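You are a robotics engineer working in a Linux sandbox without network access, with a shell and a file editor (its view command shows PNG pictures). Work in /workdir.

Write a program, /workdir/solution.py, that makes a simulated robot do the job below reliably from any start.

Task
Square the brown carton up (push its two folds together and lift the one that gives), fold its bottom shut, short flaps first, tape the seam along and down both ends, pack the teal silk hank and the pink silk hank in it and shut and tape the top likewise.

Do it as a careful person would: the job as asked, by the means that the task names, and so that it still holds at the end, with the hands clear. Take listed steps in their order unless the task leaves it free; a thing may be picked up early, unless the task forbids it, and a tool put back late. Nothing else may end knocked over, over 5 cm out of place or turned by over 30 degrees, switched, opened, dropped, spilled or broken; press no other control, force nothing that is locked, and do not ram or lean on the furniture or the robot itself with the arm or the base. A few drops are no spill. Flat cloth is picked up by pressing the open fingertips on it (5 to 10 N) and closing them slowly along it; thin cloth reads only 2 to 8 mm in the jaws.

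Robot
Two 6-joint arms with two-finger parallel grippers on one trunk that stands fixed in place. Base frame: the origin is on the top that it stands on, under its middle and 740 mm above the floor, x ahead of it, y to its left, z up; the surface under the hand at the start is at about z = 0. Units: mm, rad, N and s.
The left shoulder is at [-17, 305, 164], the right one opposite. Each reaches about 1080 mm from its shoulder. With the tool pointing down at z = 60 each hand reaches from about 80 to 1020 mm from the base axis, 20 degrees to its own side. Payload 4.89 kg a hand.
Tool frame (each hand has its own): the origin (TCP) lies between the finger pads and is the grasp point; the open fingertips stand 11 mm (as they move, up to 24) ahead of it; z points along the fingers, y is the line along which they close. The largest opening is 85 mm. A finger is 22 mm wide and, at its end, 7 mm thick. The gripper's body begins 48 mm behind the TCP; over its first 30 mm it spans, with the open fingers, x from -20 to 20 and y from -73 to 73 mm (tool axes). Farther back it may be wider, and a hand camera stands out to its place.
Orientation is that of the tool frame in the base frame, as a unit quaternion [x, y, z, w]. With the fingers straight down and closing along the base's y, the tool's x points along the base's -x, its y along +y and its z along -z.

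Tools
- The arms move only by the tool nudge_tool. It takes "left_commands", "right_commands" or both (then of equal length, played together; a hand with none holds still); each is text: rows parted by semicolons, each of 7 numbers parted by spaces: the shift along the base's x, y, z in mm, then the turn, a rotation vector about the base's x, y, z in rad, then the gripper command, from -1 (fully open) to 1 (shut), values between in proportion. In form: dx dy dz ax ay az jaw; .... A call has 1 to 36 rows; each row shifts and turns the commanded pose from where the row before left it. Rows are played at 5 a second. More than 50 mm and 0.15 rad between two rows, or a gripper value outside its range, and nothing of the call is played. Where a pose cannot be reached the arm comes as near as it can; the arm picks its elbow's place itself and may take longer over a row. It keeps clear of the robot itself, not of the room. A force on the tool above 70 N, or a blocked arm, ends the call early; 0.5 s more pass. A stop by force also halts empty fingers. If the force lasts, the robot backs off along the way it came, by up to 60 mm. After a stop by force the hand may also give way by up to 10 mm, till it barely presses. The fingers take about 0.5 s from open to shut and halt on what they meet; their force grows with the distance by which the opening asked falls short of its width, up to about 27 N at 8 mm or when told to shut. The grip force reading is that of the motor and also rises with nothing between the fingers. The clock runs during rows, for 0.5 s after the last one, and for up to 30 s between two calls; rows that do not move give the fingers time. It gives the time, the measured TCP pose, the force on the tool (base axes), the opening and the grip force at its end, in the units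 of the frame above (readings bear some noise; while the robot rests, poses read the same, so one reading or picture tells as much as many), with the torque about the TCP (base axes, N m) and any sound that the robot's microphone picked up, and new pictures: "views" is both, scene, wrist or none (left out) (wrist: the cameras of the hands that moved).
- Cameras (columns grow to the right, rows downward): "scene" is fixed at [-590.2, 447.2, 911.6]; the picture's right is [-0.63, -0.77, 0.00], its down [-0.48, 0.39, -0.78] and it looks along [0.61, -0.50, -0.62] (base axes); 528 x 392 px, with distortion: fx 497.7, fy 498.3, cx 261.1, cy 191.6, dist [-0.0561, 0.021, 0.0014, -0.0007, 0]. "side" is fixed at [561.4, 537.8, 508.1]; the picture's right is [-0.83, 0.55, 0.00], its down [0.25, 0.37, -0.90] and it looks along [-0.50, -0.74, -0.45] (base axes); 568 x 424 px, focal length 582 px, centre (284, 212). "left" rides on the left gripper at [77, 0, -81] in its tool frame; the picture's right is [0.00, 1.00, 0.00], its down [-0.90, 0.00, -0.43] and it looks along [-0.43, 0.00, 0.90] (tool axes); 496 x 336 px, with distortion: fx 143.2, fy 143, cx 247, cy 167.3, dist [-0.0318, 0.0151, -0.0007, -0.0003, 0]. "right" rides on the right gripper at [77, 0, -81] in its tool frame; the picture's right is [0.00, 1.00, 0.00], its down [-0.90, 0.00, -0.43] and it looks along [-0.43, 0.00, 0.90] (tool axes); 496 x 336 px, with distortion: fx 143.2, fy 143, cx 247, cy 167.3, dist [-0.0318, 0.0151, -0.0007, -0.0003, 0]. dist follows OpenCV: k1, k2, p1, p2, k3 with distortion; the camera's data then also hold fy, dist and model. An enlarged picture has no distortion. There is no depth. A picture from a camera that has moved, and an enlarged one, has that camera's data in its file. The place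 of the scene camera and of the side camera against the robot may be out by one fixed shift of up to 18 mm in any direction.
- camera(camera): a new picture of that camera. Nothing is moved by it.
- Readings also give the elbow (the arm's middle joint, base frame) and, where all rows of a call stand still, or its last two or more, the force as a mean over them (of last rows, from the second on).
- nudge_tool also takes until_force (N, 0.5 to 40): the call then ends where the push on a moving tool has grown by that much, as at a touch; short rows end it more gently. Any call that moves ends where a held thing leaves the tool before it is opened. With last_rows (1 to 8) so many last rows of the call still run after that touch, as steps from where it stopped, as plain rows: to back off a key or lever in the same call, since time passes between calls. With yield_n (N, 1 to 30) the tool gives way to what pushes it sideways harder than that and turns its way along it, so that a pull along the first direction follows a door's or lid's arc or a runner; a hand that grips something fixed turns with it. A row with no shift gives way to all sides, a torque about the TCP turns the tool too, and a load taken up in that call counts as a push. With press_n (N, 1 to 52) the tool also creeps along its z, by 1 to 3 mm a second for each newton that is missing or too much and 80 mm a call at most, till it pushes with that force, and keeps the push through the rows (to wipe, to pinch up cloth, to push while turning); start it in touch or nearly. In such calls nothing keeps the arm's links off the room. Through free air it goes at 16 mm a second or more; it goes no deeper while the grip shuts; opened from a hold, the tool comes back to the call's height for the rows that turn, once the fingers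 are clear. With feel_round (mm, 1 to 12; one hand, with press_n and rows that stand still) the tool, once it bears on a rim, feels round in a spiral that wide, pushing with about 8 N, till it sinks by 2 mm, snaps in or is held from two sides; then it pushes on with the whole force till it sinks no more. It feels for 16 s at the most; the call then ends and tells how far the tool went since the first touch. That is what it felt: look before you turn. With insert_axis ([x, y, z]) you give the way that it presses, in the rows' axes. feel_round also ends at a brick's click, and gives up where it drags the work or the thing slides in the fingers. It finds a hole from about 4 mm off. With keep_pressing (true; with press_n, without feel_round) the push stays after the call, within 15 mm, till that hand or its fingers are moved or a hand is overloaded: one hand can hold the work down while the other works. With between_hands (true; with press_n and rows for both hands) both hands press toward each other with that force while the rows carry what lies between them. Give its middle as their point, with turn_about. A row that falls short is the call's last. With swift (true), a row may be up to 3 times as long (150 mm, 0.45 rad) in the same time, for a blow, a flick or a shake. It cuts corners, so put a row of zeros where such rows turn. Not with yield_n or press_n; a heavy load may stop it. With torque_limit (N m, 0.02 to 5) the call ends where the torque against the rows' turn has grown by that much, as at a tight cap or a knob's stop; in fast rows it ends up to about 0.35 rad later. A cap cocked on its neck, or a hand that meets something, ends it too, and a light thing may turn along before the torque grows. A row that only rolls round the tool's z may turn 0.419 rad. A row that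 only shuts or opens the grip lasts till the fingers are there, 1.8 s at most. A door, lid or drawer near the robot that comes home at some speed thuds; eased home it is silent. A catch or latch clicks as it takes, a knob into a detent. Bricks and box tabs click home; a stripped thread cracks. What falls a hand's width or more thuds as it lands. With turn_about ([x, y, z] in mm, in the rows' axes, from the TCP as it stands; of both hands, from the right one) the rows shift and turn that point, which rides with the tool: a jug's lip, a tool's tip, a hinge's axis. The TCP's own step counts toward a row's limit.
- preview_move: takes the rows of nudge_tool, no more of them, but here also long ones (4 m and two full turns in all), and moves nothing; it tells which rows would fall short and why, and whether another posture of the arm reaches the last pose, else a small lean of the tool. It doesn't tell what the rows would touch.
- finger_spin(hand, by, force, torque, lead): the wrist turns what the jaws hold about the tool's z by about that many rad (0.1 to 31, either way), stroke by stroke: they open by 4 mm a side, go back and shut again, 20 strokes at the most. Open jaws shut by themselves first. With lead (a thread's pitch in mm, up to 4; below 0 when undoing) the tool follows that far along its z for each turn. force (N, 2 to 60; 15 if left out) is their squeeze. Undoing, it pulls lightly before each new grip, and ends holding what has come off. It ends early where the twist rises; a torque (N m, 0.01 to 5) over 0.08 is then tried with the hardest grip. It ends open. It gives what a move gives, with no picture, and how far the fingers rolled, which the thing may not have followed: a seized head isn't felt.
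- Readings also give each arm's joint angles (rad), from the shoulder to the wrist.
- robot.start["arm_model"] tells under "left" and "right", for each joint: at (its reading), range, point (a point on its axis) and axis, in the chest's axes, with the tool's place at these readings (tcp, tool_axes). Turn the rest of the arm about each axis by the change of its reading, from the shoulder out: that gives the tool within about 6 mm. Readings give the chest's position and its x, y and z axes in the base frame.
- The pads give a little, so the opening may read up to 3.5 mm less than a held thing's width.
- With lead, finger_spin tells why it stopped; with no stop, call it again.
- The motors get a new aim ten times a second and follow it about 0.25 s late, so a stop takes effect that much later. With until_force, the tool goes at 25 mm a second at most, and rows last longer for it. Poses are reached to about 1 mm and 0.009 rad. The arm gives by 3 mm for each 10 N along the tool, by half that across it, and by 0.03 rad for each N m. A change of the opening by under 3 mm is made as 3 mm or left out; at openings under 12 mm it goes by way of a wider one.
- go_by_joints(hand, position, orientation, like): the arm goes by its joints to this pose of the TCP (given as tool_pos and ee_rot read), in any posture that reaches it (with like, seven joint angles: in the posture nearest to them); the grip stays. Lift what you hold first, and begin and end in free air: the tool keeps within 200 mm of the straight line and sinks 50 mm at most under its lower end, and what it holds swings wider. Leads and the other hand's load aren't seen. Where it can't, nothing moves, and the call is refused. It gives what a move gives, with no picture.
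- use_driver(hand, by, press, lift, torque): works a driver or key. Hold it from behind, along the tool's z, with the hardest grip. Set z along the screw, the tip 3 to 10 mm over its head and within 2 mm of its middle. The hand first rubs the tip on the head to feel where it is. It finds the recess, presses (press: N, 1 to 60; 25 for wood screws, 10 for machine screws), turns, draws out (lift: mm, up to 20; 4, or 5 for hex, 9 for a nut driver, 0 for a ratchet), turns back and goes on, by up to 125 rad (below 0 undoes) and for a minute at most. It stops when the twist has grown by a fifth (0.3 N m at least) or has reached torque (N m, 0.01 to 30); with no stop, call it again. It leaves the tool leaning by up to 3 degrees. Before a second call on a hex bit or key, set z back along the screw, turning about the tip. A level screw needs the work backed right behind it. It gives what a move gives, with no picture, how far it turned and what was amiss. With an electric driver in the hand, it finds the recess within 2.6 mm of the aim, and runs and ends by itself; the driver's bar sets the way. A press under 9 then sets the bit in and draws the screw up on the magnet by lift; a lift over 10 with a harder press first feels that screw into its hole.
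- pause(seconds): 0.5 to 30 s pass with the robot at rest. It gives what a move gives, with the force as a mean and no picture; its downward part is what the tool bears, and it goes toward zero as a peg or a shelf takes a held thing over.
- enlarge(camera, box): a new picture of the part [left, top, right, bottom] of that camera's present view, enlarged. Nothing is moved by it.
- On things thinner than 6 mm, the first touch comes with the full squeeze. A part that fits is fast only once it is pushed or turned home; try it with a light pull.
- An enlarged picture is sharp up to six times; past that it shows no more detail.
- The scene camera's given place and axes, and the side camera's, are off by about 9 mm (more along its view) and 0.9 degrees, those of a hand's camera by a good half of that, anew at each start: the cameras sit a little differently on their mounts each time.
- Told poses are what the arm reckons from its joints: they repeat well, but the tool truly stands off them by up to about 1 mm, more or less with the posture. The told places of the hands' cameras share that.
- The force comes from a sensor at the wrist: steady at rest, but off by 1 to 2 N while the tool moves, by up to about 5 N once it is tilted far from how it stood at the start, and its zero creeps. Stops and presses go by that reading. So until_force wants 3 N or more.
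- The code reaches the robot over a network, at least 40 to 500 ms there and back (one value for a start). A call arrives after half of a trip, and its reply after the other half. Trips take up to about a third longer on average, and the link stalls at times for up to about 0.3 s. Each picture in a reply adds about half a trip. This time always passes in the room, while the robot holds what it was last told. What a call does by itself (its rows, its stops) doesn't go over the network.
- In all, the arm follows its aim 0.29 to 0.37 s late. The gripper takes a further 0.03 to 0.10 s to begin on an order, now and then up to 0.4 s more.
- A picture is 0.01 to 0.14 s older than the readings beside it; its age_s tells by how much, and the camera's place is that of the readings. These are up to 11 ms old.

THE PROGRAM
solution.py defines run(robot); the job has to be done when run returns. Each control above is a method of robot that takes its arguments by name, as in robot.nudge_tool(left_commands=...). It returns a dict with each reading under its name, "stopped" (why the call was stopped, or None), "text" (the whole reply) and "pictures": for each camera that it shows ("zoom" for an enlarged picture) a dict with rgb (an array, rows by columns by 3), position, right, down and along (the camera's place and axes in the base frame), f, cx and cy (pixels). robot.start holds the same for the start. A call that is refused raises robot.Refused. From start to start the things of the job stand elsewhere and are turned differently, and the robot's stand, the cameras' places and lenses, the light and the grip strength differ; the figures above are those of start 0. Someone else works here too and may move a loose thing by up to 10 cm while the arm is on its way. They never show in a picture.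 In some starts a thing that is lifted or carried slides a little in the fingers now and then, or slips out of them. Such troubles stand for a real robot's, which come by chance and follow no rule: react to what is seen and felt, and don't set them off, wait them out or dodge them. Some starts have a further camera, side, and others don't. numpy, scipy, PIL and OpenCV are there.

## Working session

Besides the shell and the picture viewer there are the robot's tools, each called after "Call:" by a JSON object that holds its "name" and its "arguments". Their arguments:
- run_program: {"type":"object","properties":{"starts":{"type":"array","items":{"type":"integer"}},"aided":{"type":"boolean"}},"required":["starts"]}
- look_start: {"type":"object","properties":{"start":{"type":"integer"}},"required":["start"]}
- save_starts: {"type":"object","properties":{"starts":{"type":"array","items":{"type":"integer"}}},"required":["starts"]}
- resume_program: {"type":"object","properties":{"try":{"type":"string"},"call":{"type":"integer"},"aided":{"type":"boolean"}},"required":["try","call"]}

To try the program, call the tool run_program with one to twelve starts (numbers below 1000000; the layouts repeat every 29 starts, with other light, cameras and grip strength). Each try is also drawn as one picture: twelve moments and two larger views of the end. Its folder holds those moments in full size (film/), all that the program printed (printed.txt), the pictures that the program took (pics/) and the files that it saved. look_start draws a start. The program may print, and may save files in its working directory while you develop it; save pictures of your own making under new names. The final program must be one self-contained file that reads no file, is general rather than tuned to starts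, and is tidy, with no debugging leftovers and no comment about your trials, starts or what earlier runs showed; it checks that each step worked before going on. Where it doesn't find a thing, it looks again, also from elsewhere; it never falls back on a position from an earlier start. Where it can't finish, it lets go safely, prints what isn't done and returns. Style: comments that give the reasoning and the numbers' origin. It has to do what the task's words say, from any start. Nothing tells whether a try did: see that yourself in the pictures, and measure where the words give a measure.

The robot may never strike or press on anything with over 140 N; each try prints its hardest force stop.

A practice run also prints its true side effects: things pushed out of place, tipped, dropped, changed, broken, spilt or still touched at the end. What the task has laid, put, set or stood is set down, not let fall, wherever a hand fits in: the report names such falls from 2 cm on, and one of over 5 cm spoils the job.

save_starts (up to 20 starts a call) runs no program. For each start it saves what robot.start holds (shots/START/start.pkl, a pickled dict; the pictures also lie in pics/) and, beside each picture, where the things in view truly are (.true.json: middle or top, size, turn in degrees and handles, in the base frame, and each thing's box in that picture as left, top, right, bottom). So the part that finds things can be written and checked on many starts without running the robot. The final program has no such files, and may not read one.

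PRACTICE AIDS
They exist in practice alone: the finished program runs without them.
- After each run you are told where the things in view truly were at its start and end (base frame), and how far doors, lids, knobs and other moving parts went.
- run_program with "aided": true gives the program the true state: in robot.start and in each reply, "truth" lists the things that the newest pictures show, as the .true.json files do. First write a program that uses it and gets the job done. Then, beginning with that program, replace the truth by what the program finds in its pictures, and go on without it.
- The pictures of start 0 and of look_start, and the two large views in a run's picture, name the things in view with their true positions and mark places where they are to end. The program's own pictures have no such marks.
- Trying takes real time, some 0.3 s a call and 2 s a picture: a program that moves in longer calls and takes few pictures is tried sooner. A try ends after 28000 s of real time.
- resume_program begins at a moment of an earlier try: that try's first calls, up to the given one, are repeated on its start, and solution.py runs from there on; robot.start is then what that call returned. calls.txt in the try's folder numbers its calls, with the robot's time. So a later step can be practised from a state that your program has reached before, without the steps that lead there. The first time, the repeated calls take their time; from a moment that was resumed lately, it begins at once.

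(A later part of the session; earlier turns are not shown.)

View /tmp/m.png

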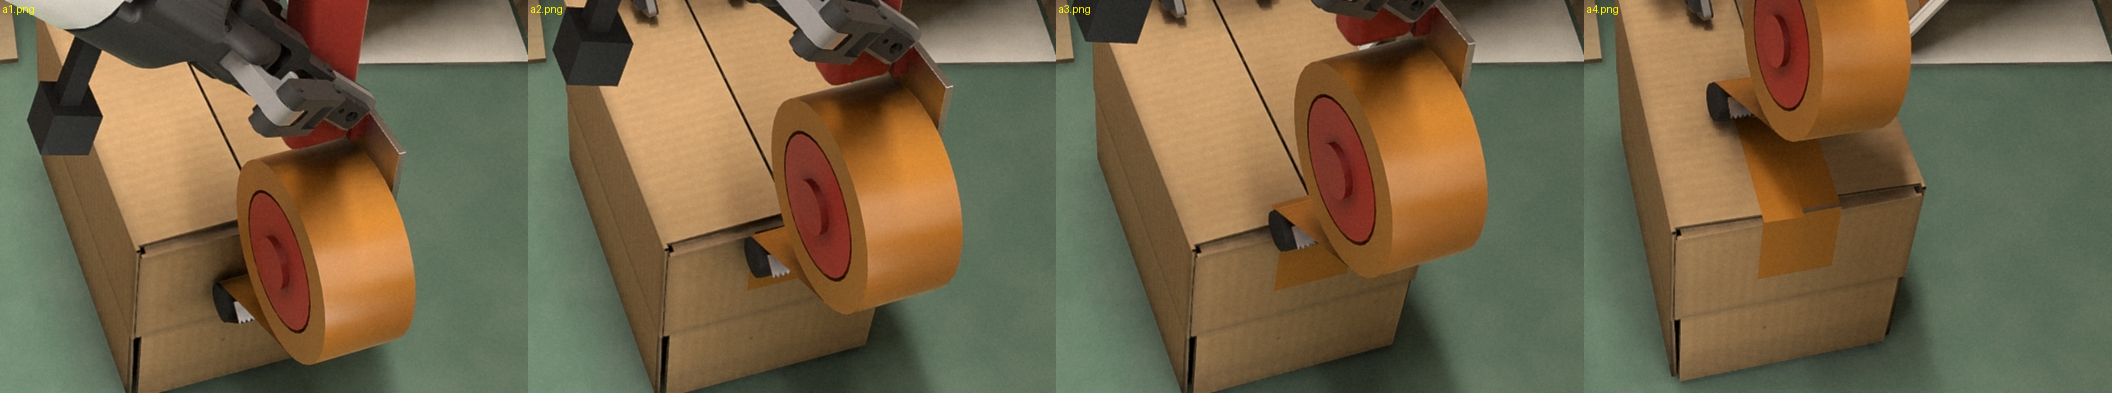

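```bash
cd /workdir; ls; ls dev; cat dev/mk dev/show dev/dr; cat dev/lib0.py
```

```text
__pycache__
dev
mont.py
pics
runs
shots
solution.py
start0
dr
dry.py
e.py
e_gun.py
e_sq.py
e_sq2.py
e_t.py
kin.py
lib0.py
mk
pre.py
show
util.py
vis.py
#!/bin/bash
cd /workdir/dev; cat "$@" > ../solution.py; python3 -m py_compile ../solution.py
#!/bin/bash
cd /workdir; d=$(ls -d runs/* | sort -V | tail -1); echo $d; grep -v '^ *$' $d/printed.txt | cut -c1-${W:-230}; tail -1 $d/calls.txt
python3 -c "from PIL import Image; Image.new('RGB',(8,8)).save('/tmp/m.png')"
ls $d/a*.png >/dev/null 2>&1 && python3 mont.py /tmp/m.png ${1:-3} $(ls -v $d/a*.png); date +%T
#!/bin/bash
cd /workdir/dev; python3 dry.py "$@" | grep -v '^ *$' | cut -c1-190 | grep -E '!!|Error|^#' ; echo dry done
import numpy as np, json, cv2, time, re
from PIL import Image
from scipy.spatial.transform import Rotation as Rot
np.set_printoptions(suppress=True, precision=1, linewidth=200)
HANDS=('left','right')
def V(*a): return np.array(a,float)
def unit(v): v=np.asarray(v,float); return v/np.linalg.norm(v)
def rot(axis,deg): return Rot.from_rotvec(unit(axis)*np.radians(deg)).as_matrix()
X,Y,Z=np.eye(3)
def frame(z,x):
    z=unit(z); x=unit(np.asarray(x,float)-np.dot(x,z)*z); return np.column_stack([x,np.cross(z,x),z])
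def down(yaw=0): return rot(Z,yaw)@frame(-Z,-X)
def jawcmd(w): return float(np.clip(1-2*w/85.,-1,1))
class Bot:
    def __init__(s,robot):
        s.r=robot; s.n=0
        s.last=robot.start
        if 'left_tool_pos' not in s.last: s.last=robot.pause(seconds=0.5)
        import pickle; pickle.dump(dict(s.last),open('last0.pkl','wb'))
        s.p={};s.R={};s.w={}
        for h in HANDS:
            s.sync(h); s.w[h]=0 if s.last[h+'_finger_force']>5 else min(85,s.last[h+'_gripper_width'])
    def pos(s,h): return np.array(s.last[h+'_tool_pos'],float)
    def ori(s,h): return Rot.from_quat(s.last[h+'_ee_rot']).as_matrix()
    def force(s,h): return np.array(s.last[h+'_wrist_force'],float)
    def width(s,h): return s.last[h+'_gripper_width']
    def sync(s,h): s.p[h]=s.pos(h); s.R[h]=s.ori(h)
    def log(s,tag='',hands=HANDS):
        L=s.last
        o=f"[{L['t']:.1f}] {tag}"
        for h in hands:
            e=np.degrees(Rot.from_matrix(s.ori(h)@s.R[h].T).magnitude())
            o+=f" | {h[0]} {s.pos(h)} e{s.pos(h)-s.p[h]} a{e:.1f} F{s.force(h)} w{s.width(h)}"
        if L['stopped']: o+=' TOUCH' if 'as was asked' in L['stopped'] else ' STOP '+L['stopped']
        print(o)
    def move(s,left=None,right=None,step=30.,ang=0.12,tag='',quiet=False,hold=0,**kw):
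        """left/right: list of waypoints (p,R,w), None keeps."""
        W={h:(w if isinstance(w,list) else [w]) for h,w in (('left',left),('right',right)) if w is not None}
        K=max(len(w) for w in W.values())
        cur={h:(s.p[h].copy(),s.R[h].copy(),s.w[h]) for h in W}
        seq=[]
        for k in range(K):
            nxt={}
            for h in W:
                w=tuple(W[h][min(k,len(W[h])-1)])+(None,None)
                nxt[h]=tuple(c if x is None else x for c,x in zip(cur[h],w))
            n=1
            for h in W:
                n=max(n,int(np.ceil(np.linalg.norm(nxt[h][0]-cur[h][0])/step-1e-6)),int(np.ceil(Rot.from_matrix(nxt[h][1]@cur[h][1].T).magnitude()/ang-1e-6)))
            for i in range(1,n+1):
                t=i/n
                seq.append({h:(cur[h][0]+(nxt[h][0]-cur[h][0])*t,Rot.from_rotvec(Rot.from_matrix(nxt[h][1]@cur[h][1].T).as_rotvec()*t).as_matrix()@cur[h][1],cur[h][2]+(nxt[h][2]-cur[h][2])*t) for h in W})
            cur=nxt
        return s.play(seq+[seq[-1]]*hold,tag,quiet,**kw)
    def travel(s,left=None,right=None,tag='',quiet=True,step=45.,**kw):
        W={h:(w if isinstance(w,list) else [w]) for h,w in (('left',left),('right',right)) if w is not None}
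        K=max(len(w) for w in W.values())
        cur={h:(s.p[h].copy(),s.R[h].copy(),s.w[h]) for h in W}
        seq=[]
        for k in range(K):
            nxt={h:tuple(c if x is None else x for c,x in zip(cur[h],tuple(W[h][min(k,len(W[h])-1)])+(None,None))) for h in W}
            q0={h:ik(h,*cur[h][:2]) for h in W}; q1={h:ik(h,*nxt[h][:2]) for h in W}
            for h in W:
                if q1[h] is None: raise RuntimeError(f'no ik {h} {nxt[h][0]}')
            n=1
            while True:
                part=[{h:(lambda P,R:(P[-1],R,cur[h][2]+(nxt[h][2]-cur[h][2])*i/n))(*fk(h,q0[h]+(q1[h]-q0[h])*i/n)) for h in W} for i in range(n+1)]
                m=max(max(np.linalg.norm(a[h][0]-c[h][0])/step,Rot.from_matrix(a[h][1]@c[h][1].T).magnitude()/0.145) for a,c in zip(part,part[1:]) for h in W)
                if m<=1: break
                n=max(n+1,int(n*m))
            seq+=part[1:]; cur=nxt
        return s.play(seq,tag,quiet,**kw)
    def check(s,seq):
        worst={}
        for h in seq[0]:
            zs=[st[h][0][2] for st in seq]
            if min(zs)<min(s.p[h][2],zs[-1],120)-15: worst[h+'dip']=(min(zs),)
        for st in seq[::2]+seq[-1:]:
            C={}
            for h in HANDS:
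                p,R,w=st.get(h,(s.p[h],s.R[h],s.w[h])); q=ik(h,p,R)
                if margin(q)<0.02: raise RuntimeError(f'unreachable {h} {p} {q if q is None else np.degrees(q)}')
                C[h]=capsules(h,q,w)
                if h not in st: continue
                for k,v in (('wall',min((755-max(c[0][0],c[1][0])-c[2],n) for n,c in C[h].items())),('ward',min((725-max(c[0][1],c[1][1])-c[2],n) for n,c in C[h].items())),('self',selfgap(C[h])),('sing',(np.degrees(q[4]),)),('table',min((min(c[0][2],c[1][2])-c[2],n) for n,c in C[h].items() if n[0] not in 'fb'))):
                    if v[0]<10: worst[h+k]=min(worst.get(h+k,v),v)
            g=gap(C['left'],C['right'])
            if g[0]<10: worst['arms']=min(worst.get('arms',g),g)
        if worst: print('    !!',{k:(round(float(v[0])),)+v[1:] for k,v in worst.items()})
    def play(s,seq,tag='',quiet=False,**kw):
        W=list(seq[0]); s.check(seq)
        while seq:
            part,seq=seq[:36],seq[36:]
            a={}
            for h in W:
                rows=[]
                for st in part:
                    p,R,w=st[h]
                    d=p-s.p[h]; r=Rot.from_matrix(R@s.R[h].T).as_rotvec()
                    rows.append('%.3f %.3f %.3f %.5f %.5f %.5f %.4f'%(*d,*r,jawcmd(w)))
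                    s.p[h],s.R[h],s.w[h]=np.array(p,float),R,w
                a[h+'_commands']='; '.join(rows)
            s.last=s.r.nudge_tool(**a,**kw)
            if not quiet or s.last['stopped']: s.log(tag,list(W))
            extra=[l for l in s.last['text'].split('\n') if not l.startswith(('t:','left_','right_','chest','stopped in','hardest','stops so','left joints','right joints'))]
            if extra: print('    >>',extra)
            for h in W:
                if h+' hand out of reach' in s.last['text']: s.sync(h)
            if s.last['stopped']:
                for h in W: s.sync(h)
                if 'held thing left' in s.last['stopped'] and getattr(s,'goon',True):
                    k=int(re.search(r'row (\d+)',s.last['stopped']).group(1)) if 'in row' in s.last['stopped'] else len(part)
                    seq=part[max(0,k-2):]+seq; continue
                if 'as much as was asked' not in s.last['stopped']: raise RuntimeError(s.last['stopped'])
                return False
        return True
    def truth(s,names=None,r=None):
        T={t['name']:t for t in (r or s.last).get('truth',[])}
        o=''
        for n,t in T.items():
            if names and not any(k in n for k in names): continue
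            if 'now' in t: o+=f" {n[13:]}={t['now']:.0f};"
            else: o+=f" {n}: {t.get('centre',t.get('top'))} yaw{t.get('yaw')} tilt{t.get('tilt')};"
        print('    T',o)
        return T
    def pic(s,cam,name=None,box=None):
        r=s.r.enlarge(camera=cam,box=[int(b) for b in box]) if box is not None else s.r.camera(camera=cam)
        p=r['pictures']['zoom' if box is not None else cam]
        s.lastpic=r
        if name:
            Image.fromarray(p['rgb']).save(name+'.png')
            json.dump({k:(v.tolist() if hasattr(v,'tolist') else v) for k,v in p.items() if k!='rgb'}|{'truth':r.get('truth'),'read':{k:v for k,v in s.last.items() if k.startswith(('left_','right_'))}},open(name+'.json','w'),default=lambda o:o.tolist())
        return p
    def zoom(s,cam,name,centre,radius):
        if not hasattr(s,'cams'): s.cams={}
        if cam not in s.cams or cam in HANDS:
            s.cams[cam]=s.r.start['pictures'][cam] if cam in s.r.start.get('pictures',{}) and cam not in HANDS else s.pic(cam)
        c=s.cams[cam]; d=np.asarray(centre,float)-c['position']; z=d@c['along']
        u=c['cx']+c['f']*(d@c['right'])/z; v=c['cy']+c['f']*(d@c['down'])/z; r=c['f']*radius/z
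        H,Wd=c['rgb'].shape[:2]
        return s.pic(cam,name,[max(0,u-r*1.3),max(0,v-r),min(Wd,u+r*1.3),min(H,v+r)])
```

```bash
cd /workdir/dev; cat kin.py util.py
```

```text
QLO=np.array([-2.967,-1.658,0.035,-1.152,-2.967,-3.054]); QHI=np.array([2.967,1.955,2.862,4.765,2.967,3.054])
MIR=np.diag([1.,-1,1]); BASE=V(60,-420,164)
def _rz(a): c,s=np.cos(a),np.sin(a); return np.array([[c,-s,0],[s,c,0],[0,0,1]])
def _ry(a): c,s=np.cos(a),np.sin(a); return np.array([[c,0,s],[0,1,0],[-s,0,c]])
def _rx(a): c,s=np.cos(a),np.sin(a); return np.array([[1,0,0],[0,c,-s],[0,s,c]])
def fk(h,q):
    R1=_rz(q[0]); n=R1[:,1]; R2=R1@_ry(q[1]); R3=R2@_ry(q[2]); R4=R3@_ry(-q[3]); R5=R4@_rx(-q[4]); R6=R5@_ry(q[5])
    R=R6@np.array([[-1.,0,0],[0,0,1],[0,1,0]])
    S=BASE+138*n; E1=S+425*R2[:,2]; E2=E1-131*n; W0=E2+392*R3[:,2]; W1=W0+127*n; W2=W1+100*R4[:,0]; T=W2+242*R[:,2]
    P=np.array([BASE,S,E1,E2,W0,W1,W2,T])
    if h=='left': P=P@MIR; R=MIR@R@MIR
    return P,R
def ik(h,p,R,back=False,flip=False):
    if h=='left': p=MIR@p; R=MIR@R@MIR
    z=R[:,2]; W=p-242*z-BASE; r=np.hypot(W[0],W[1])
    if r<135: return None
    q1=np.arctan2(W[1],W[0])-(np.pi-np.arcsin(134/r) if back else np.arcsin(134/r)); q1=(q1+np.pi)%(2*np.pi)-np.pi
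    R1=_rz(q1); M=R1.T@R@np.array([[-1.,0,0],[0,0,1],[0,1,0]]).T
    sg=-1 if flip else 1
    q5=sg*np.arccos(np.clip(M[1,1],-1,1))
    a=np.arctan2(-sg*M[0,1],-sg*M[2,1]); q6=np.arctan2(-sg*M[1,0],sg*M[1,2])
    w=R1.T@W-100*_ry(a)[:,0]
    c=(w[0]**2+w[2]**2-425**2-392**2)/(2*425*392)
    if abs(c)>1: return None
    q3=np.arccos(c); q2=np.arctan2(w[0],w[2])-np.arctan2(392*np.sin(q3),425+392*c)
    q4=(q2+q3-a+1.33)%(2*np.pi)-1.33
    return np.array([q1,q2,q3,q4,q5,q6])
def margin(q): return -1 if q is None else min((q-QLO).min(),(QHI-q).min())
def capsules(h,q,w=85):
    P,R=fk(h,q); B,S,E1,E2,W0,W1,W2,T=P; n=unit(S-B); a=unit(W2-W1); x,y,z=R.T
    C={'base':(B-V(0,0,130),B+V(0,0,30),66),'sh':(B,S+20*n,62),'up':(S,E1,50),'el':(E1+20*n,E2,60),'fo':(E2,W0,42),
       'w0':(W0-15*n,W1,42),'w1':(W1-20*a,W2,42),'w2':(W2-20*z,T-105*z,40),
       'cam':(T+40*x-105*z,T+85*x-97*z,22)}
    for s in(-1,1):
        C['f%d'%s]=(T+s*y*(w/2+4)+z*(15-13*(w/85)**2),T+s*y*(w/2+6)-z*20,9)
        C['k%d'%s]=(T+s*y*(w/2+12)-z*32,T+s*y*45-z*70,19)
    return C
def segd(a,b,c,d):
    t=np.linspace(0,1,25)[:,None]; P=a+(b-a)*t; e=d-c
    s=np.clip((P-c)@e/max(e@e,1e-9),0,1)[:,None]; return np.linalg.norm(P-c-s*e,axis=1).min()
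def gap(C1,C2):
    return min((segd(a[0],a[1],b[0],b[1])-a[2]-b[2],i,j) for i,a in C1.items() for j,b in C2.items())
def selfgap(C):
    return min(gap({k:C[k] for k in('base','sh','up')},{k:C[k] for k in C if k not in('base','sh','up','el','fo')}),gap({'fo':C['fo']},{k:C[k] for k in('w2','cam','k1','k-1')}))
def joints(r,h): q=r[h+'_joint angles']; return np.array(q[:2]+q[3:])
def boxgap(C,c,R,half):
    best=(1e9,'')
    for n,(a,b,r) in C.items():
        P=(a+(b-a)*np.linspace(0,1,15)[:,None]-c)@R; q=np.abs(P)-half
        best=min(best,((np.linalg.norm(np.maximum(q,0),axis=1)+np.minimum(q.max(1),0)).min()-r,n))
    return best
def leafbox(c=V(630,295,0)):
    up=V(np.sin(np.radians(31.5)),0,np.cos(np.radians(31.5)))
    return c-94*X+up*155,np.column_stack([up,Y,np.cross(up,Y)]),V(155,210,4)
def quality(h,p,R,w=85):
    q=ik(h,p,R)
    if q is None: return (-99,'ik')
    C=capsules(h,q,w)
    return min((np.degrees(margin(q))*4,'lim%d'%np.minimum(q-QLO,QHI-q).argmin()),((np.degrees(q[4])-15)*3,'sing'),(selfgap(C)[0],'self'),(boxgap(C,*leafbox())[0],'leaf'),(min(755-max(c[0][0],c[1][0])-c[2] for c in C.values()),'wall'),(min(min(c[0][2],c[1][2])-c[2] for n,c in C.items() if n[0] not in 'fb'),'table'))
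def chk(h,p,R,w=85,**k):
    q=ik(h,p,R,**k)
    if q is None: print(h,'no ik'); return None
    C=capsules(h,q,w); g=selfgap(C)
    print(h,p,'q',np.degrees(q).round(),'margin %.0f'%np.degrees(margin(q)),'self %.0f %s %s'%g,'wrist',fk(h,q)[0][6].round())
    return C
def tipz(R,w):
    """TCP height at which the lowest fingertip corner touches z=0."""
    t=11+13*np.sqrt(max(0,1-(w/85)**2))
    return max(-(R@V(sx*11,sy*(w/2+7),t))[2] for sx in(-1,1) for sy in(-1,1))
def things(r): return {t['name']:t for t in r.get('truth',[])}
def clear_out(): print('.'*1500)
def run(robot):
    import pickle
    if type(robot).__name__!='Fake': pickle.dump(dict(robot.start),open('state.pkl','wb'))
    try: main(robot)
    except Exception:
        import traceback; print(traceback.format_exc()[-600:])
    finally: print((' '*150+'\n')*22)
def ang(b,k='back wall'):
    return {n[13:]:t['now'] for n,t in things(b.last).items() if n.endswith('wall')}
def axes(yaw):
    a=np.radians(yaw); e=V(np.cos(a),np.sin(a),0); return e,np.cross(Z,e)
def flat(p): return V(p[0],p[1],0)
def leafgrip(c,yaw):
    e,t=axes(yaw); up=np.sin(np.radians(31.5))*t+np.cos(np.radians(31.5))*Z
    p=flat(c)-94*t+Z*3+up*170+e*200
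    return p,frame(-e*np.sin(1.05)-up*np.cos(1.05),up)
CAMP=V(77,0,-81); CAMR=np.column_stack([V(0,1,0),unit(V(-.9,0,-.43)),unit(V(-.43,0,.9))])
def look(eye,target,up=Z):
    a=unit(np.asarray(target,float)-eye); r=unit(np.cross(a,up)); R=np.column_stack([r,np.cross(a,r),a])@CAMR.T
    return eye-R@CAMP,R
GP=V(-200,33.3,2); GR=frame(-Z+X*np.tan(np.radians(38)),X)
def gunpose(roller,d,th):
    r=np.radians(th); u=-Z*np.cos(r)+d*np.sin(r); v=-Z*np.sin(r)-d*np.cos(r); G=np.column_stack([u,v,np.cross(u,v)])
    return roller+G@GP,G@GR,0

def view(h,eye,target):
    best=None; a=unit(np.asarray(target,float)-eye); up0=Z if abs(a[2])<.99 else X
    for roll in range(-180,180,30):
      for pitch in (0,15,30,45):
        p,R=look(eye,target,rot(a,roll)@up0); R=rot(R[:,1],-pitch)@R; p=eye-R@CAMP; q=ik(h,p,R)
        if margin(q)<0.15 or q[4]<0.35: continue
        C=capsules(h,q)
        if selfgap(C)[0]<15 or min(min(c[0][2],c[1][2])-c[2] for n,c in C.items() if n!='base')<25 or max(max(c[0][0],c[1][0])+c[2] for c in C.values())>740: continue
        sc=abs(roll)+pitch
        if best is None or sc<best[0]: best=sc,p,R
    return best[1],best[2],85
def guncaps(p,R):
    G=R@GR.T; o=p-G@GP; f=lambda *a:o+G@V(*a)
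    C={'handle':(f(-170,33,0),f(-280,33,0),20),'roller':(f(0,0,-18),f(0,0,18),13),'neck':(f(-20,12,0),f(-60,40,0),28)}
    for k in range(3): a=k*np.pi/3; C['roll%d'%k]=(f(-110+30*np.cos(a),62+30*np.sin(a),0),f(-110-30*np.cos(a),62-30*np.sin(a),0),31)
    return C
```

```bash
cd /workdir/dev; cat e_sq2.py e_gun.py e_t.py e.py
```

```text
def st(b,tag=''):
    T=things(b.last); print('   ',tag,{n[13:].replace(' flap','').replace('bottom','b'):round(t['now']) for n,t in T.items() if 'now' in t and (abs(t['now'])>.5) and n[13:] not in('back wall','right wall')},[(T[k].get('centre',T[k].get('top')),T[k]['yaw'],T[k].get('tilt')) for k in('brown carton','brown carton inside') if k in T])
def square(b,over):
    C=things(b.last)['brown carton inside']; e,t=axes(C['yaw']); c=flat(C['top'])+39.5*t
    A=c-106*e+4*Z; B=c+106*e+4*Z
    def LP(a,sq): 
        lean=np.clip(a-50,0,44); r=np.radians(a)
        R=frame(-Z+e*np.tan(np.radians(lean)),-e); tip=R@V(-11,0,21); z=tipz(R,40)+0.5; h=z+tip[2]-4
        d=(h*np.cos(r)-4)/np.sin(r) if a>60 else -4
        p=A+e*(d+sq)-tip; p[2]=z; return p,R,40
    def RP(a,sq,dz=0):
        R=frame(-Z+e*np.tan(np.radians(np.interp(a,[2,90,120],[0,25,55]))),e); r=np.radians(a)
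        P=B+142*(np.cos(r)*e+np.sin(r)*Z)+4*e+4*Z
        return P-sq*unit(P-A)-R@V(-11,0,10)+dz*Z,R,40
    b.move(left=LP(2,8),right=RP(2,8),step=3)
    b.move(right=[RP(a,8) for a in (3,4,5,6,8,10)],step=3)
    As=range(15,106,5); sq=lambda a:np.interp(a,[10,20,30,60],[8,0,-1,-1])
    b.move(left=[LP(a,sq(a)) for a in As],right=[RP(a,sq(a)) for a in As],step=14); st(b)
    return RP,e
def clamp(c,e,roll,gap,w=70,lean=30):
    out={}
    for h,sg in (('left',1),('right',-1)):
        R=rot(-e,roll)@frame(-Z+sg*e*np.tan(np.radians(lean)),-sg*e)
        out[h]=(c-sg*e*(110+gap)-R@V(-11,0,16),R,w)
    return out
def both(L): return {h:[o[h] for o in L] for h in HANDS}
def quarter(b,c,e,c1,e1=-Y):
    b.travel(**clamp(c+Z*60,e,-45,45))
    b.move(**clamp(c,e,-45,25),quiet=1)
    b.move(**clamp(c,e,-45,-4),step=5,hold=2); st(b,'clamped')
    m=flat(c1)+Z*165
    b.move(**both([clamp(flat(c)+Z*max(130,c[2]+30),e,-45,-4)]+[clamp(m,e1,r,-4) for r in range(-45,46,5)]+[clamp(c1+Z*10,e1,45,-4)]),step=20); st(b,'turned')
    b.move(**clamp(c1,e1,45,-4),step=3,hold=1); st(b,'down')
    b.move(**clamp(c1,e1,45,6),step=3,quiet=1); b.move(**clamp(c1,e1,45,40),quiet=1); st(b,'free')
WC=V(415,-100,0); WY=-72; WE,WT=axes(WY)
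def prep(b):
    T=things(b.r.start); L=T['carton leaflet']
    p,R=leafgrip(L['centre'],L['yaw']); p1,R1=leafgrip(V(570,L['centre'][1]+60,0),-90); p2,R2=leafgrip(V(620,290,0),-90)
    b.move(left=(flat(b.p['left'])+Z*340,),right=(flat(b.p['right'])+Z*340,),quiet=1)
    pre=p-60*R[:,2]
    b.travel(right=[(flat(pre)+Z*340,R,60)],left=(V(280,150,340),down(0)))
    b.move(right=[(pre,),(p,)],step=20,quiet=1)
    b.move(right=(p,R,0),hold=3,quiet=1)
    b.move(right=[(p1,R1),(p2,R2)],step=25)
    b.move(right=(p2,R2,50),hold=2,quiet=1);b.move(right=[(p2-Y*60,),(p2+V(-120,-450,100),)],quiet=1);b.truth(['leaf'])
    C=T['brown carton inside']
    for k in range(3):
        e,t=axes(C['yaw']); c=flat(C['top'])+39.5*t
        if np.linalg.norm(c-WC)<6 and abs(C['yaw']-WY)<2: break
        m=c+70*e; R=frame(-Z,-t)
        b.travel(left=(m+Z*(200 if k==0 else 100),R,85)); b.move(left=(m+Z*32,),quiet=1)
        b.move(left=(m+Z*15,),until_force=5,step=2,quiet=1)
        b.move(left=(b.p['left']-Z*5,),hold=2)
        b.move(left=(WC+70*WE+Z*b.p['left'][2],frame(-Z,-WT)),step=15,quiet=1)
        b.move(left=(b.p['left']+Z*100,),quiet=1);C=b.truth(['inside'])['brown carton inside']
    e,t=axes(C['yaw']); c=flat(C['top'])+39.5*t
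    A=c-110*e; C=c+260*e
    RL=frame(-Z,-e); RR=frame(-Z,e)
    pl=A-e*22+Z*(tipz(RL,40)+1); pr=C+e*22+Z*(tipz(RR,40)+0.5)
    b.travel(left=(flat(pl)+Z*150,RL,40),right=(pr+Z*150,RR,40))
    b.move(left=(pl+Z*10,),right=(pr+Z*10,),quiet=1)
    b.move(left=(pl,),right=(pr,),step=4,quiet=1)
def tiplen(w): return 10+13*np.sqrt(max(0,1-(w/88)**2))
def onflap(hinge,inw,al,rho,lean,w=30,press=0):
    r=np.radians(al); f=np.sin(r)*inw+np.cos(r)*Z; m=-np.cos(r)*inw+np.sin(r)*Z
    R=frame(-Z+inw*np.tan(np.radians(lean)),-inw)
    tip=min((R@V(s*11,0,tiplen(w)) for s in(-1,1)),key=lambda p:p@m)
    mid=R@V(0,0,tiplen(w))
    return hinge+f*(rho-mid@f)+m*(2-press-tip@m),R,w
def getgun(b,g):
    u,v=axes(g['yaw']); c=flat(g['centre'])+31*u+12*v
    rad=axes(-20)[0]; R=frame(-Z-rad*np.tan(np.radians(22)),rad)
    p=c+Z*(tipz(R,70)+54)
    b.travel(right=(p+Z*60,R,70)); b.move(right=(p+Z*8,),quiet=1)
    b.move(right=(p-Z*10,),until_force=5,step=2,quiet=1)
    b.move(right=(b.p['right']-Z*4,),hold=2,quiet=1)
    b.move(right=(V(520,-600,b.p['right'][2]),rot(Z,10)@R),step=15)
    b.move(right=(b.p['right']+Z*80,),quiet=1); b.pic('right'); g=b.truth(['gun'],b.lastpic)['red tape gun']
    if type(b.r).__name__=='Fake': g={'centre':V(490,-615,29),'yaw':6}
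    u,v=axes(g['yaw']); G=np.column_stack([u,v,Z]); p=np.array(g['centre'])+G@(GP+V(141,-50,0)); R=G@GR
    b.travel(right=(p+Z*100,R,50)); b.move(right=(p,),step=15); b.move(right=(p,R,0),hold=3)
    b.pic('right','a0')
    b.move(right=(p+Z*250,),step=25,hold=3)
GR=frame(-Z+X*np.tan(np.radians(43.5)),X); GP=V(-202.2,33.2,0.6)
def tapeenv(b):
    T=things(b.last).get('brown carton inside',{'top':[419,-98,0],'yaw':-75}); c=flat(T['top']); e,t=axes(T['yaw']); d=-e; top=168.5
    P=lambda s,z,th=-30:gunpose(c+d*s+Z*(top+z),d,th)
    F0=V(1.1,0.1,-4.9)
    def rep(tag,pic=True,cam='scene',s=-80):
        print(tag,'F(d,w,z)',V(*[(b.force('right')-F0)@a for a in (d,np.cross(Z,d),Z)]),b.width('right'))
        if pic:
            b.n+=1; b.zoom(cam,'a%d'%b.n,c+d*s+Z*160,120); st(b)
    return c,d,P,rep
def main(robot):
    b=Bot(robot); c,d,P,rep=tapeenv(b)
    b.move(left=(b.p['left']-Z*10,),hold=2); st(b)
    b.move(right=[P(-150,0,-3),P(-140,-50,-3)],hold=3)
    b.move(right=P(-110,-50,-3),step=2,until_force=3); rep('touch',0)
    s0=(b.p['right']-P(0,0,-3)[0])@d; print(s0)
    b.move(right=P(s0+6,-50,-3),hold=3); rep('press')
    for z in (-40,-20,-3): b.move(right=P(s0+6,z,-3),step=5,hold=2,quiet=1); rep(z,z==-3)
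    b.move(right=[P(s0+18.5-12.5*np.cos(a),-3+12.5*np.sin(a),-3) for a in np.radians([20,40,60,90])],hold=2,quiet=1); rep('corner')
    for s in (-90,-60,-20): b.move(right=P(s,8,-3),step=8,hold=2,quiet=1); rep(s,s>-30)
```

```bash
cd /workdir; cat dev/vis.py dev/dry.py dev/pre.py; ls runs | tail; cat runs/034_start8/printed.txt | grep -v '^ *$' | cut -c1-250; tail -22 runs/034_start8/calls.txt | cut -c1-150
```

```text
import numpy as np, json, cv2
from PIL import Image
def load(name):
    c=json.load(open(name+'.json')); c={k:(np.array(v) if k in('position','right','down','along','dist') else v) for k,v in c.items()}
    c['rgb']=np.array(Image.open(name+'.png').convert('RGB')); return c
def proj(c,P):
    d=np.asarray(P,float)-c['position']; z=d@c['along']; x=d@c['right']/z; y=d@c['down']/z
    if c.get('dist') is not None:
        k1,k2,p1,p2,k3=c['dist']; r=x*x+y*y; g=1+k1*r+k2*r*r+k3*r**3
        x,y=x*g+2*p1*x*y+p2*(r+2*x*x),y*g+p1*(r+2*y*y)+2*p2*x*y
    u=np.stack([c['cx']+c['f']*x,c['cy']+c.get('fy',c['f'])*y],-1)
    return np.where((z>1)[...,None],u,-1e4)
def ray(c,uv):
    K=np.array([[c['f'],0,c['cx']],[0,c.get('fy',c['f']),c['cy']],[0,0,1]])
    n=cv2.undistortPoints(np.array(uv,float).reshape(-1,1,2),K,np.array(c.get('dist',np.zeros(5)),float)).reshape(-1,2)
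    return n[:,:1]*c['right']+n[:,1:]*c['down']+c['along']
def onz(c,uv,z):
    d=ray(c,uv); return c['position']+d*((z-c['position'][2])/d[:,2:])
def tri(obs):
    A=np.zeros((3,3));b=np.zeros(3)
    for c,uv in obs:
        d=ray(c,uv)[0]; d/=np.linalg.norm(d); M=np.eye(3)-np.outer(d,d); A+=M; b+=M@c['position']
    return np.linalg.solve(A,b)
def ortho(c,o,a,b,ra,rb,s=3,grid=20):
    u=np.arange(ra[0],ra[1],1/s); v=np.arange(rb[1],rb[0],-1/s)
    P=np.array(o)+u[None,:,None]*np.array(a)+v[:,None,None]*np.array(b)
    m=proj(c,P).astype(np.float32)-0.5
    im=cv2.remap(c['rgb'],m[...,0],m[...,1],cv2.INTER_LINEAR)
    if grid:
      ov=im.copy()
      for t in range(int(np.ceil(ra[0]/grid))*grid,ra[1],grid):
        x=int((t-ra[0])*s); cv2.line(ov,(x,0),(x,im.shape[0]),(255,255,255),1); cv2.putText(im,str(t),(x+2,12),0,0.4,(255,255,0));cv2.putText(ov,str(t),(x+2,12),0,0.4,(255,255,0))
      for t in range(int(np.ceil(rb[0]/grid))*grid,rb[1],grid):
        y=int((rb[1]-t)*s); cv2.line(ov,(0,y),(im.shape[1],y),(255,255,255),1); cv2.putText(im,str(t),(2,y-2),0,0.4,(255,255,0));cv2.putText(ov,str(t),(2,y-2),0,0.4,(255,255,0))
      im=cv2.addWeighted(im,0.7,ov,0.3,0)
    return im
import pickle,sys,runpy,numpy as np,glob,json,os
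from scipy.spatial.transform import Rotation as Rot
s=sys.argv[1]
class Fake:
    Refused=ValueError
    def __init__(z):
        z.start=pickle.load(open(f'/workdir/shots/{s}/start.pkl','rb'))
        z.start['truth']=list({t['name']:t for f in glob.glob(f'/workdir/shots/{s}/pics/*.true.json') for t in json.load(open(f))['things']}.values())
        z.pics=z.start['pictures']; z.tr=z.start['truth']; z.s=dict(z.start)
        if len(sys.argv)>2:
            d=glob.glob(f'/workdir/runs/{sys.argv[2]}*')[0]; z.start=pickle.load(open(d+'/state.pkl','rb')); z.s=pickle.load(open(d+'/last0.pkl','rb')); z.tr=z.s.get('truth',[])
        z.s['text']='t:'; z.s['stopped']=None
    def nudge_tool(z,**k):
        z.s=dict(z.s)
        for h in('left','right'):
            for r in filter(None,k.get(h+'_commands','').split(';')):
                r=np.array(r.split(),float); assert np.linalg.norm(r[:3])<=50 and np.linalg.norm(r[3:6])<=.15
                z.s[h+'_tool_pos']=np.array(z.s[h+'_tool_pos'])+r[:3]; z.s[h+'_ee_rot']=(Rot.from_rotvec(r[3:6])*Rot.from_quat(z.s[h+'_ee_rot'])).as_quat()
        return z.s
    def pause(z,**k): return z.s
    def camera(z,camera,**k): p=z.pics[camera]; return {'pictures':{camera:p,'zoom':p},'truth':z.tr}
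    enlarge=camera
os.makedirs('/tmp/dry',exist_ok=True); os.chdir('/tmp/dry')
runpy.run_path('/workdir/solution.py')['run'](Fake())
for f in ('lib0.py','kin.py','util.py','e_sq2.py'): exec(open('/workdir/dev/'+f).read())
025_start8
026_start8
027_start8
028_start8
029_start8
030_start8
031_start8
032_start8
033_start8
034_start8
[247.0]  | l [399.1 -20.7 189.2] e[ 0.2 -0.3  3.3] a0.3 F[ 1.6  2.8 14.6] w60.2
     {'left b': 90, 'left wall': 90, 'front b': 90, 'back b': 90, 'right b': 90, 'back top': 1, 'front top': 1} [([346.0, -118.0, 121.0], -75.0, 90), ([420.0, -98.0, 161.0], -75.0, None)]
[249.5]  | r [ 460.4 -255.2  321.8] e[-0.1 -0.  -0.4] a0.5 F[ 0.5  0.2 -4.8] w22.1
[252.7]  | r [ 456.2 -236.7  322.4] e[  3.5 -10.5   0.2] a1.2 F[ 1.1 -1.  -5.1] w22.1 TOUCH
touch F(d,w,z) [-1.1  0.3 -0.2] 22.1
-121.02981038257892
[254.2]  | r [ 454.  -233.3  322. ] e[-0.  -2.2 -0.2] a1.4 F[ 3.2 -6.3 -5.1] w22.4
press F(d,w,z) [-6.7 -0.4 -0.2] 22.4
     {'left b': 90, 'left wall': 90, 'back b': 88, 'front b': 88, 'right b': 90, 'back top': 1, 'front top': 1} [([345.0, -117.0, 121.0], -75.0, 90), ([419.0, -97.0, 161.0], -75.0, None)]
    >> ['heard: rip']
-40 F(d,w,z) [-5.4  0.5 -1. ] 22.4
    >> ['heard: rip']
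-20 F(d,w,z) [-6.   0.5 -1.1] 22.4
    >> ['heard: rip']
-3 F(d,w,z) [-5.1  0.5 -1.5] 22.4
     {'left b': 90, 'left wall': 90, 'back b': 87, 'front b': 88, 'right b': 90, 'back top': 1, 'front top': 1} [([345.0, -117.0, 122.0], -75.0, 90), ([419.0, -97.0, 161.0], -75.0, None)]
    >> ['heard: rip']
corner F(d,w,z) [-6.9  0.1  3.1] 22.7
     {'left b': 90, 'left wall': 90, 'back b': 87, 'front b': 88, 'right b': 90, 'back top': 1, 'front top': 1} [([345.0, -116.0, 121.0], -75.0, 90), ([419.0, -97.0, 161.0], -75.0, None)]
-90 F(d,w,z) [-8.  -0.4  3.8] 25.0
-60 F(d,w,z) [-8.  -0.4  4.3] 30.1
    >> ['heard: rip']
-20 F(d,w,z) [-1.  -0.2  8.6] 22.1
     {'left b': 90, 'back b': 90, 'left wall': 92, 'front b': 90, 'right b': 90, 'front top': 2} [([329.0, -101.0, 121.0], -81.0, 90), ([405.0, -89.0, 161.0], -81.0, None)]
96 232.7 s nudge_tool
97 234.6 s nudge_tool
98 234.7 s camera
99 238.2 s nudge_tool
100 244.7 s nudge_tool
101 244.8 s camera
102 247.0 s nudge_tool
103 249.5 s nudge_tool
104 252.7 s nudge_tool
105 254.2 s nudge_tool
106 254.3 s camera
107 254.5 s enlarge
108 256.2 s nudge_tool
109 258.1 s nudge_tool
110 260.0 s nudge_tool
111 260.1 s enlarge
112 262.2 s nudge_tool
113 262.3 s enlarge
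114 264.1 s nudge_tool
115 266.0 s nudge_tool
116 268.1 s nudge_tool
117 268.2 s enlarge
```

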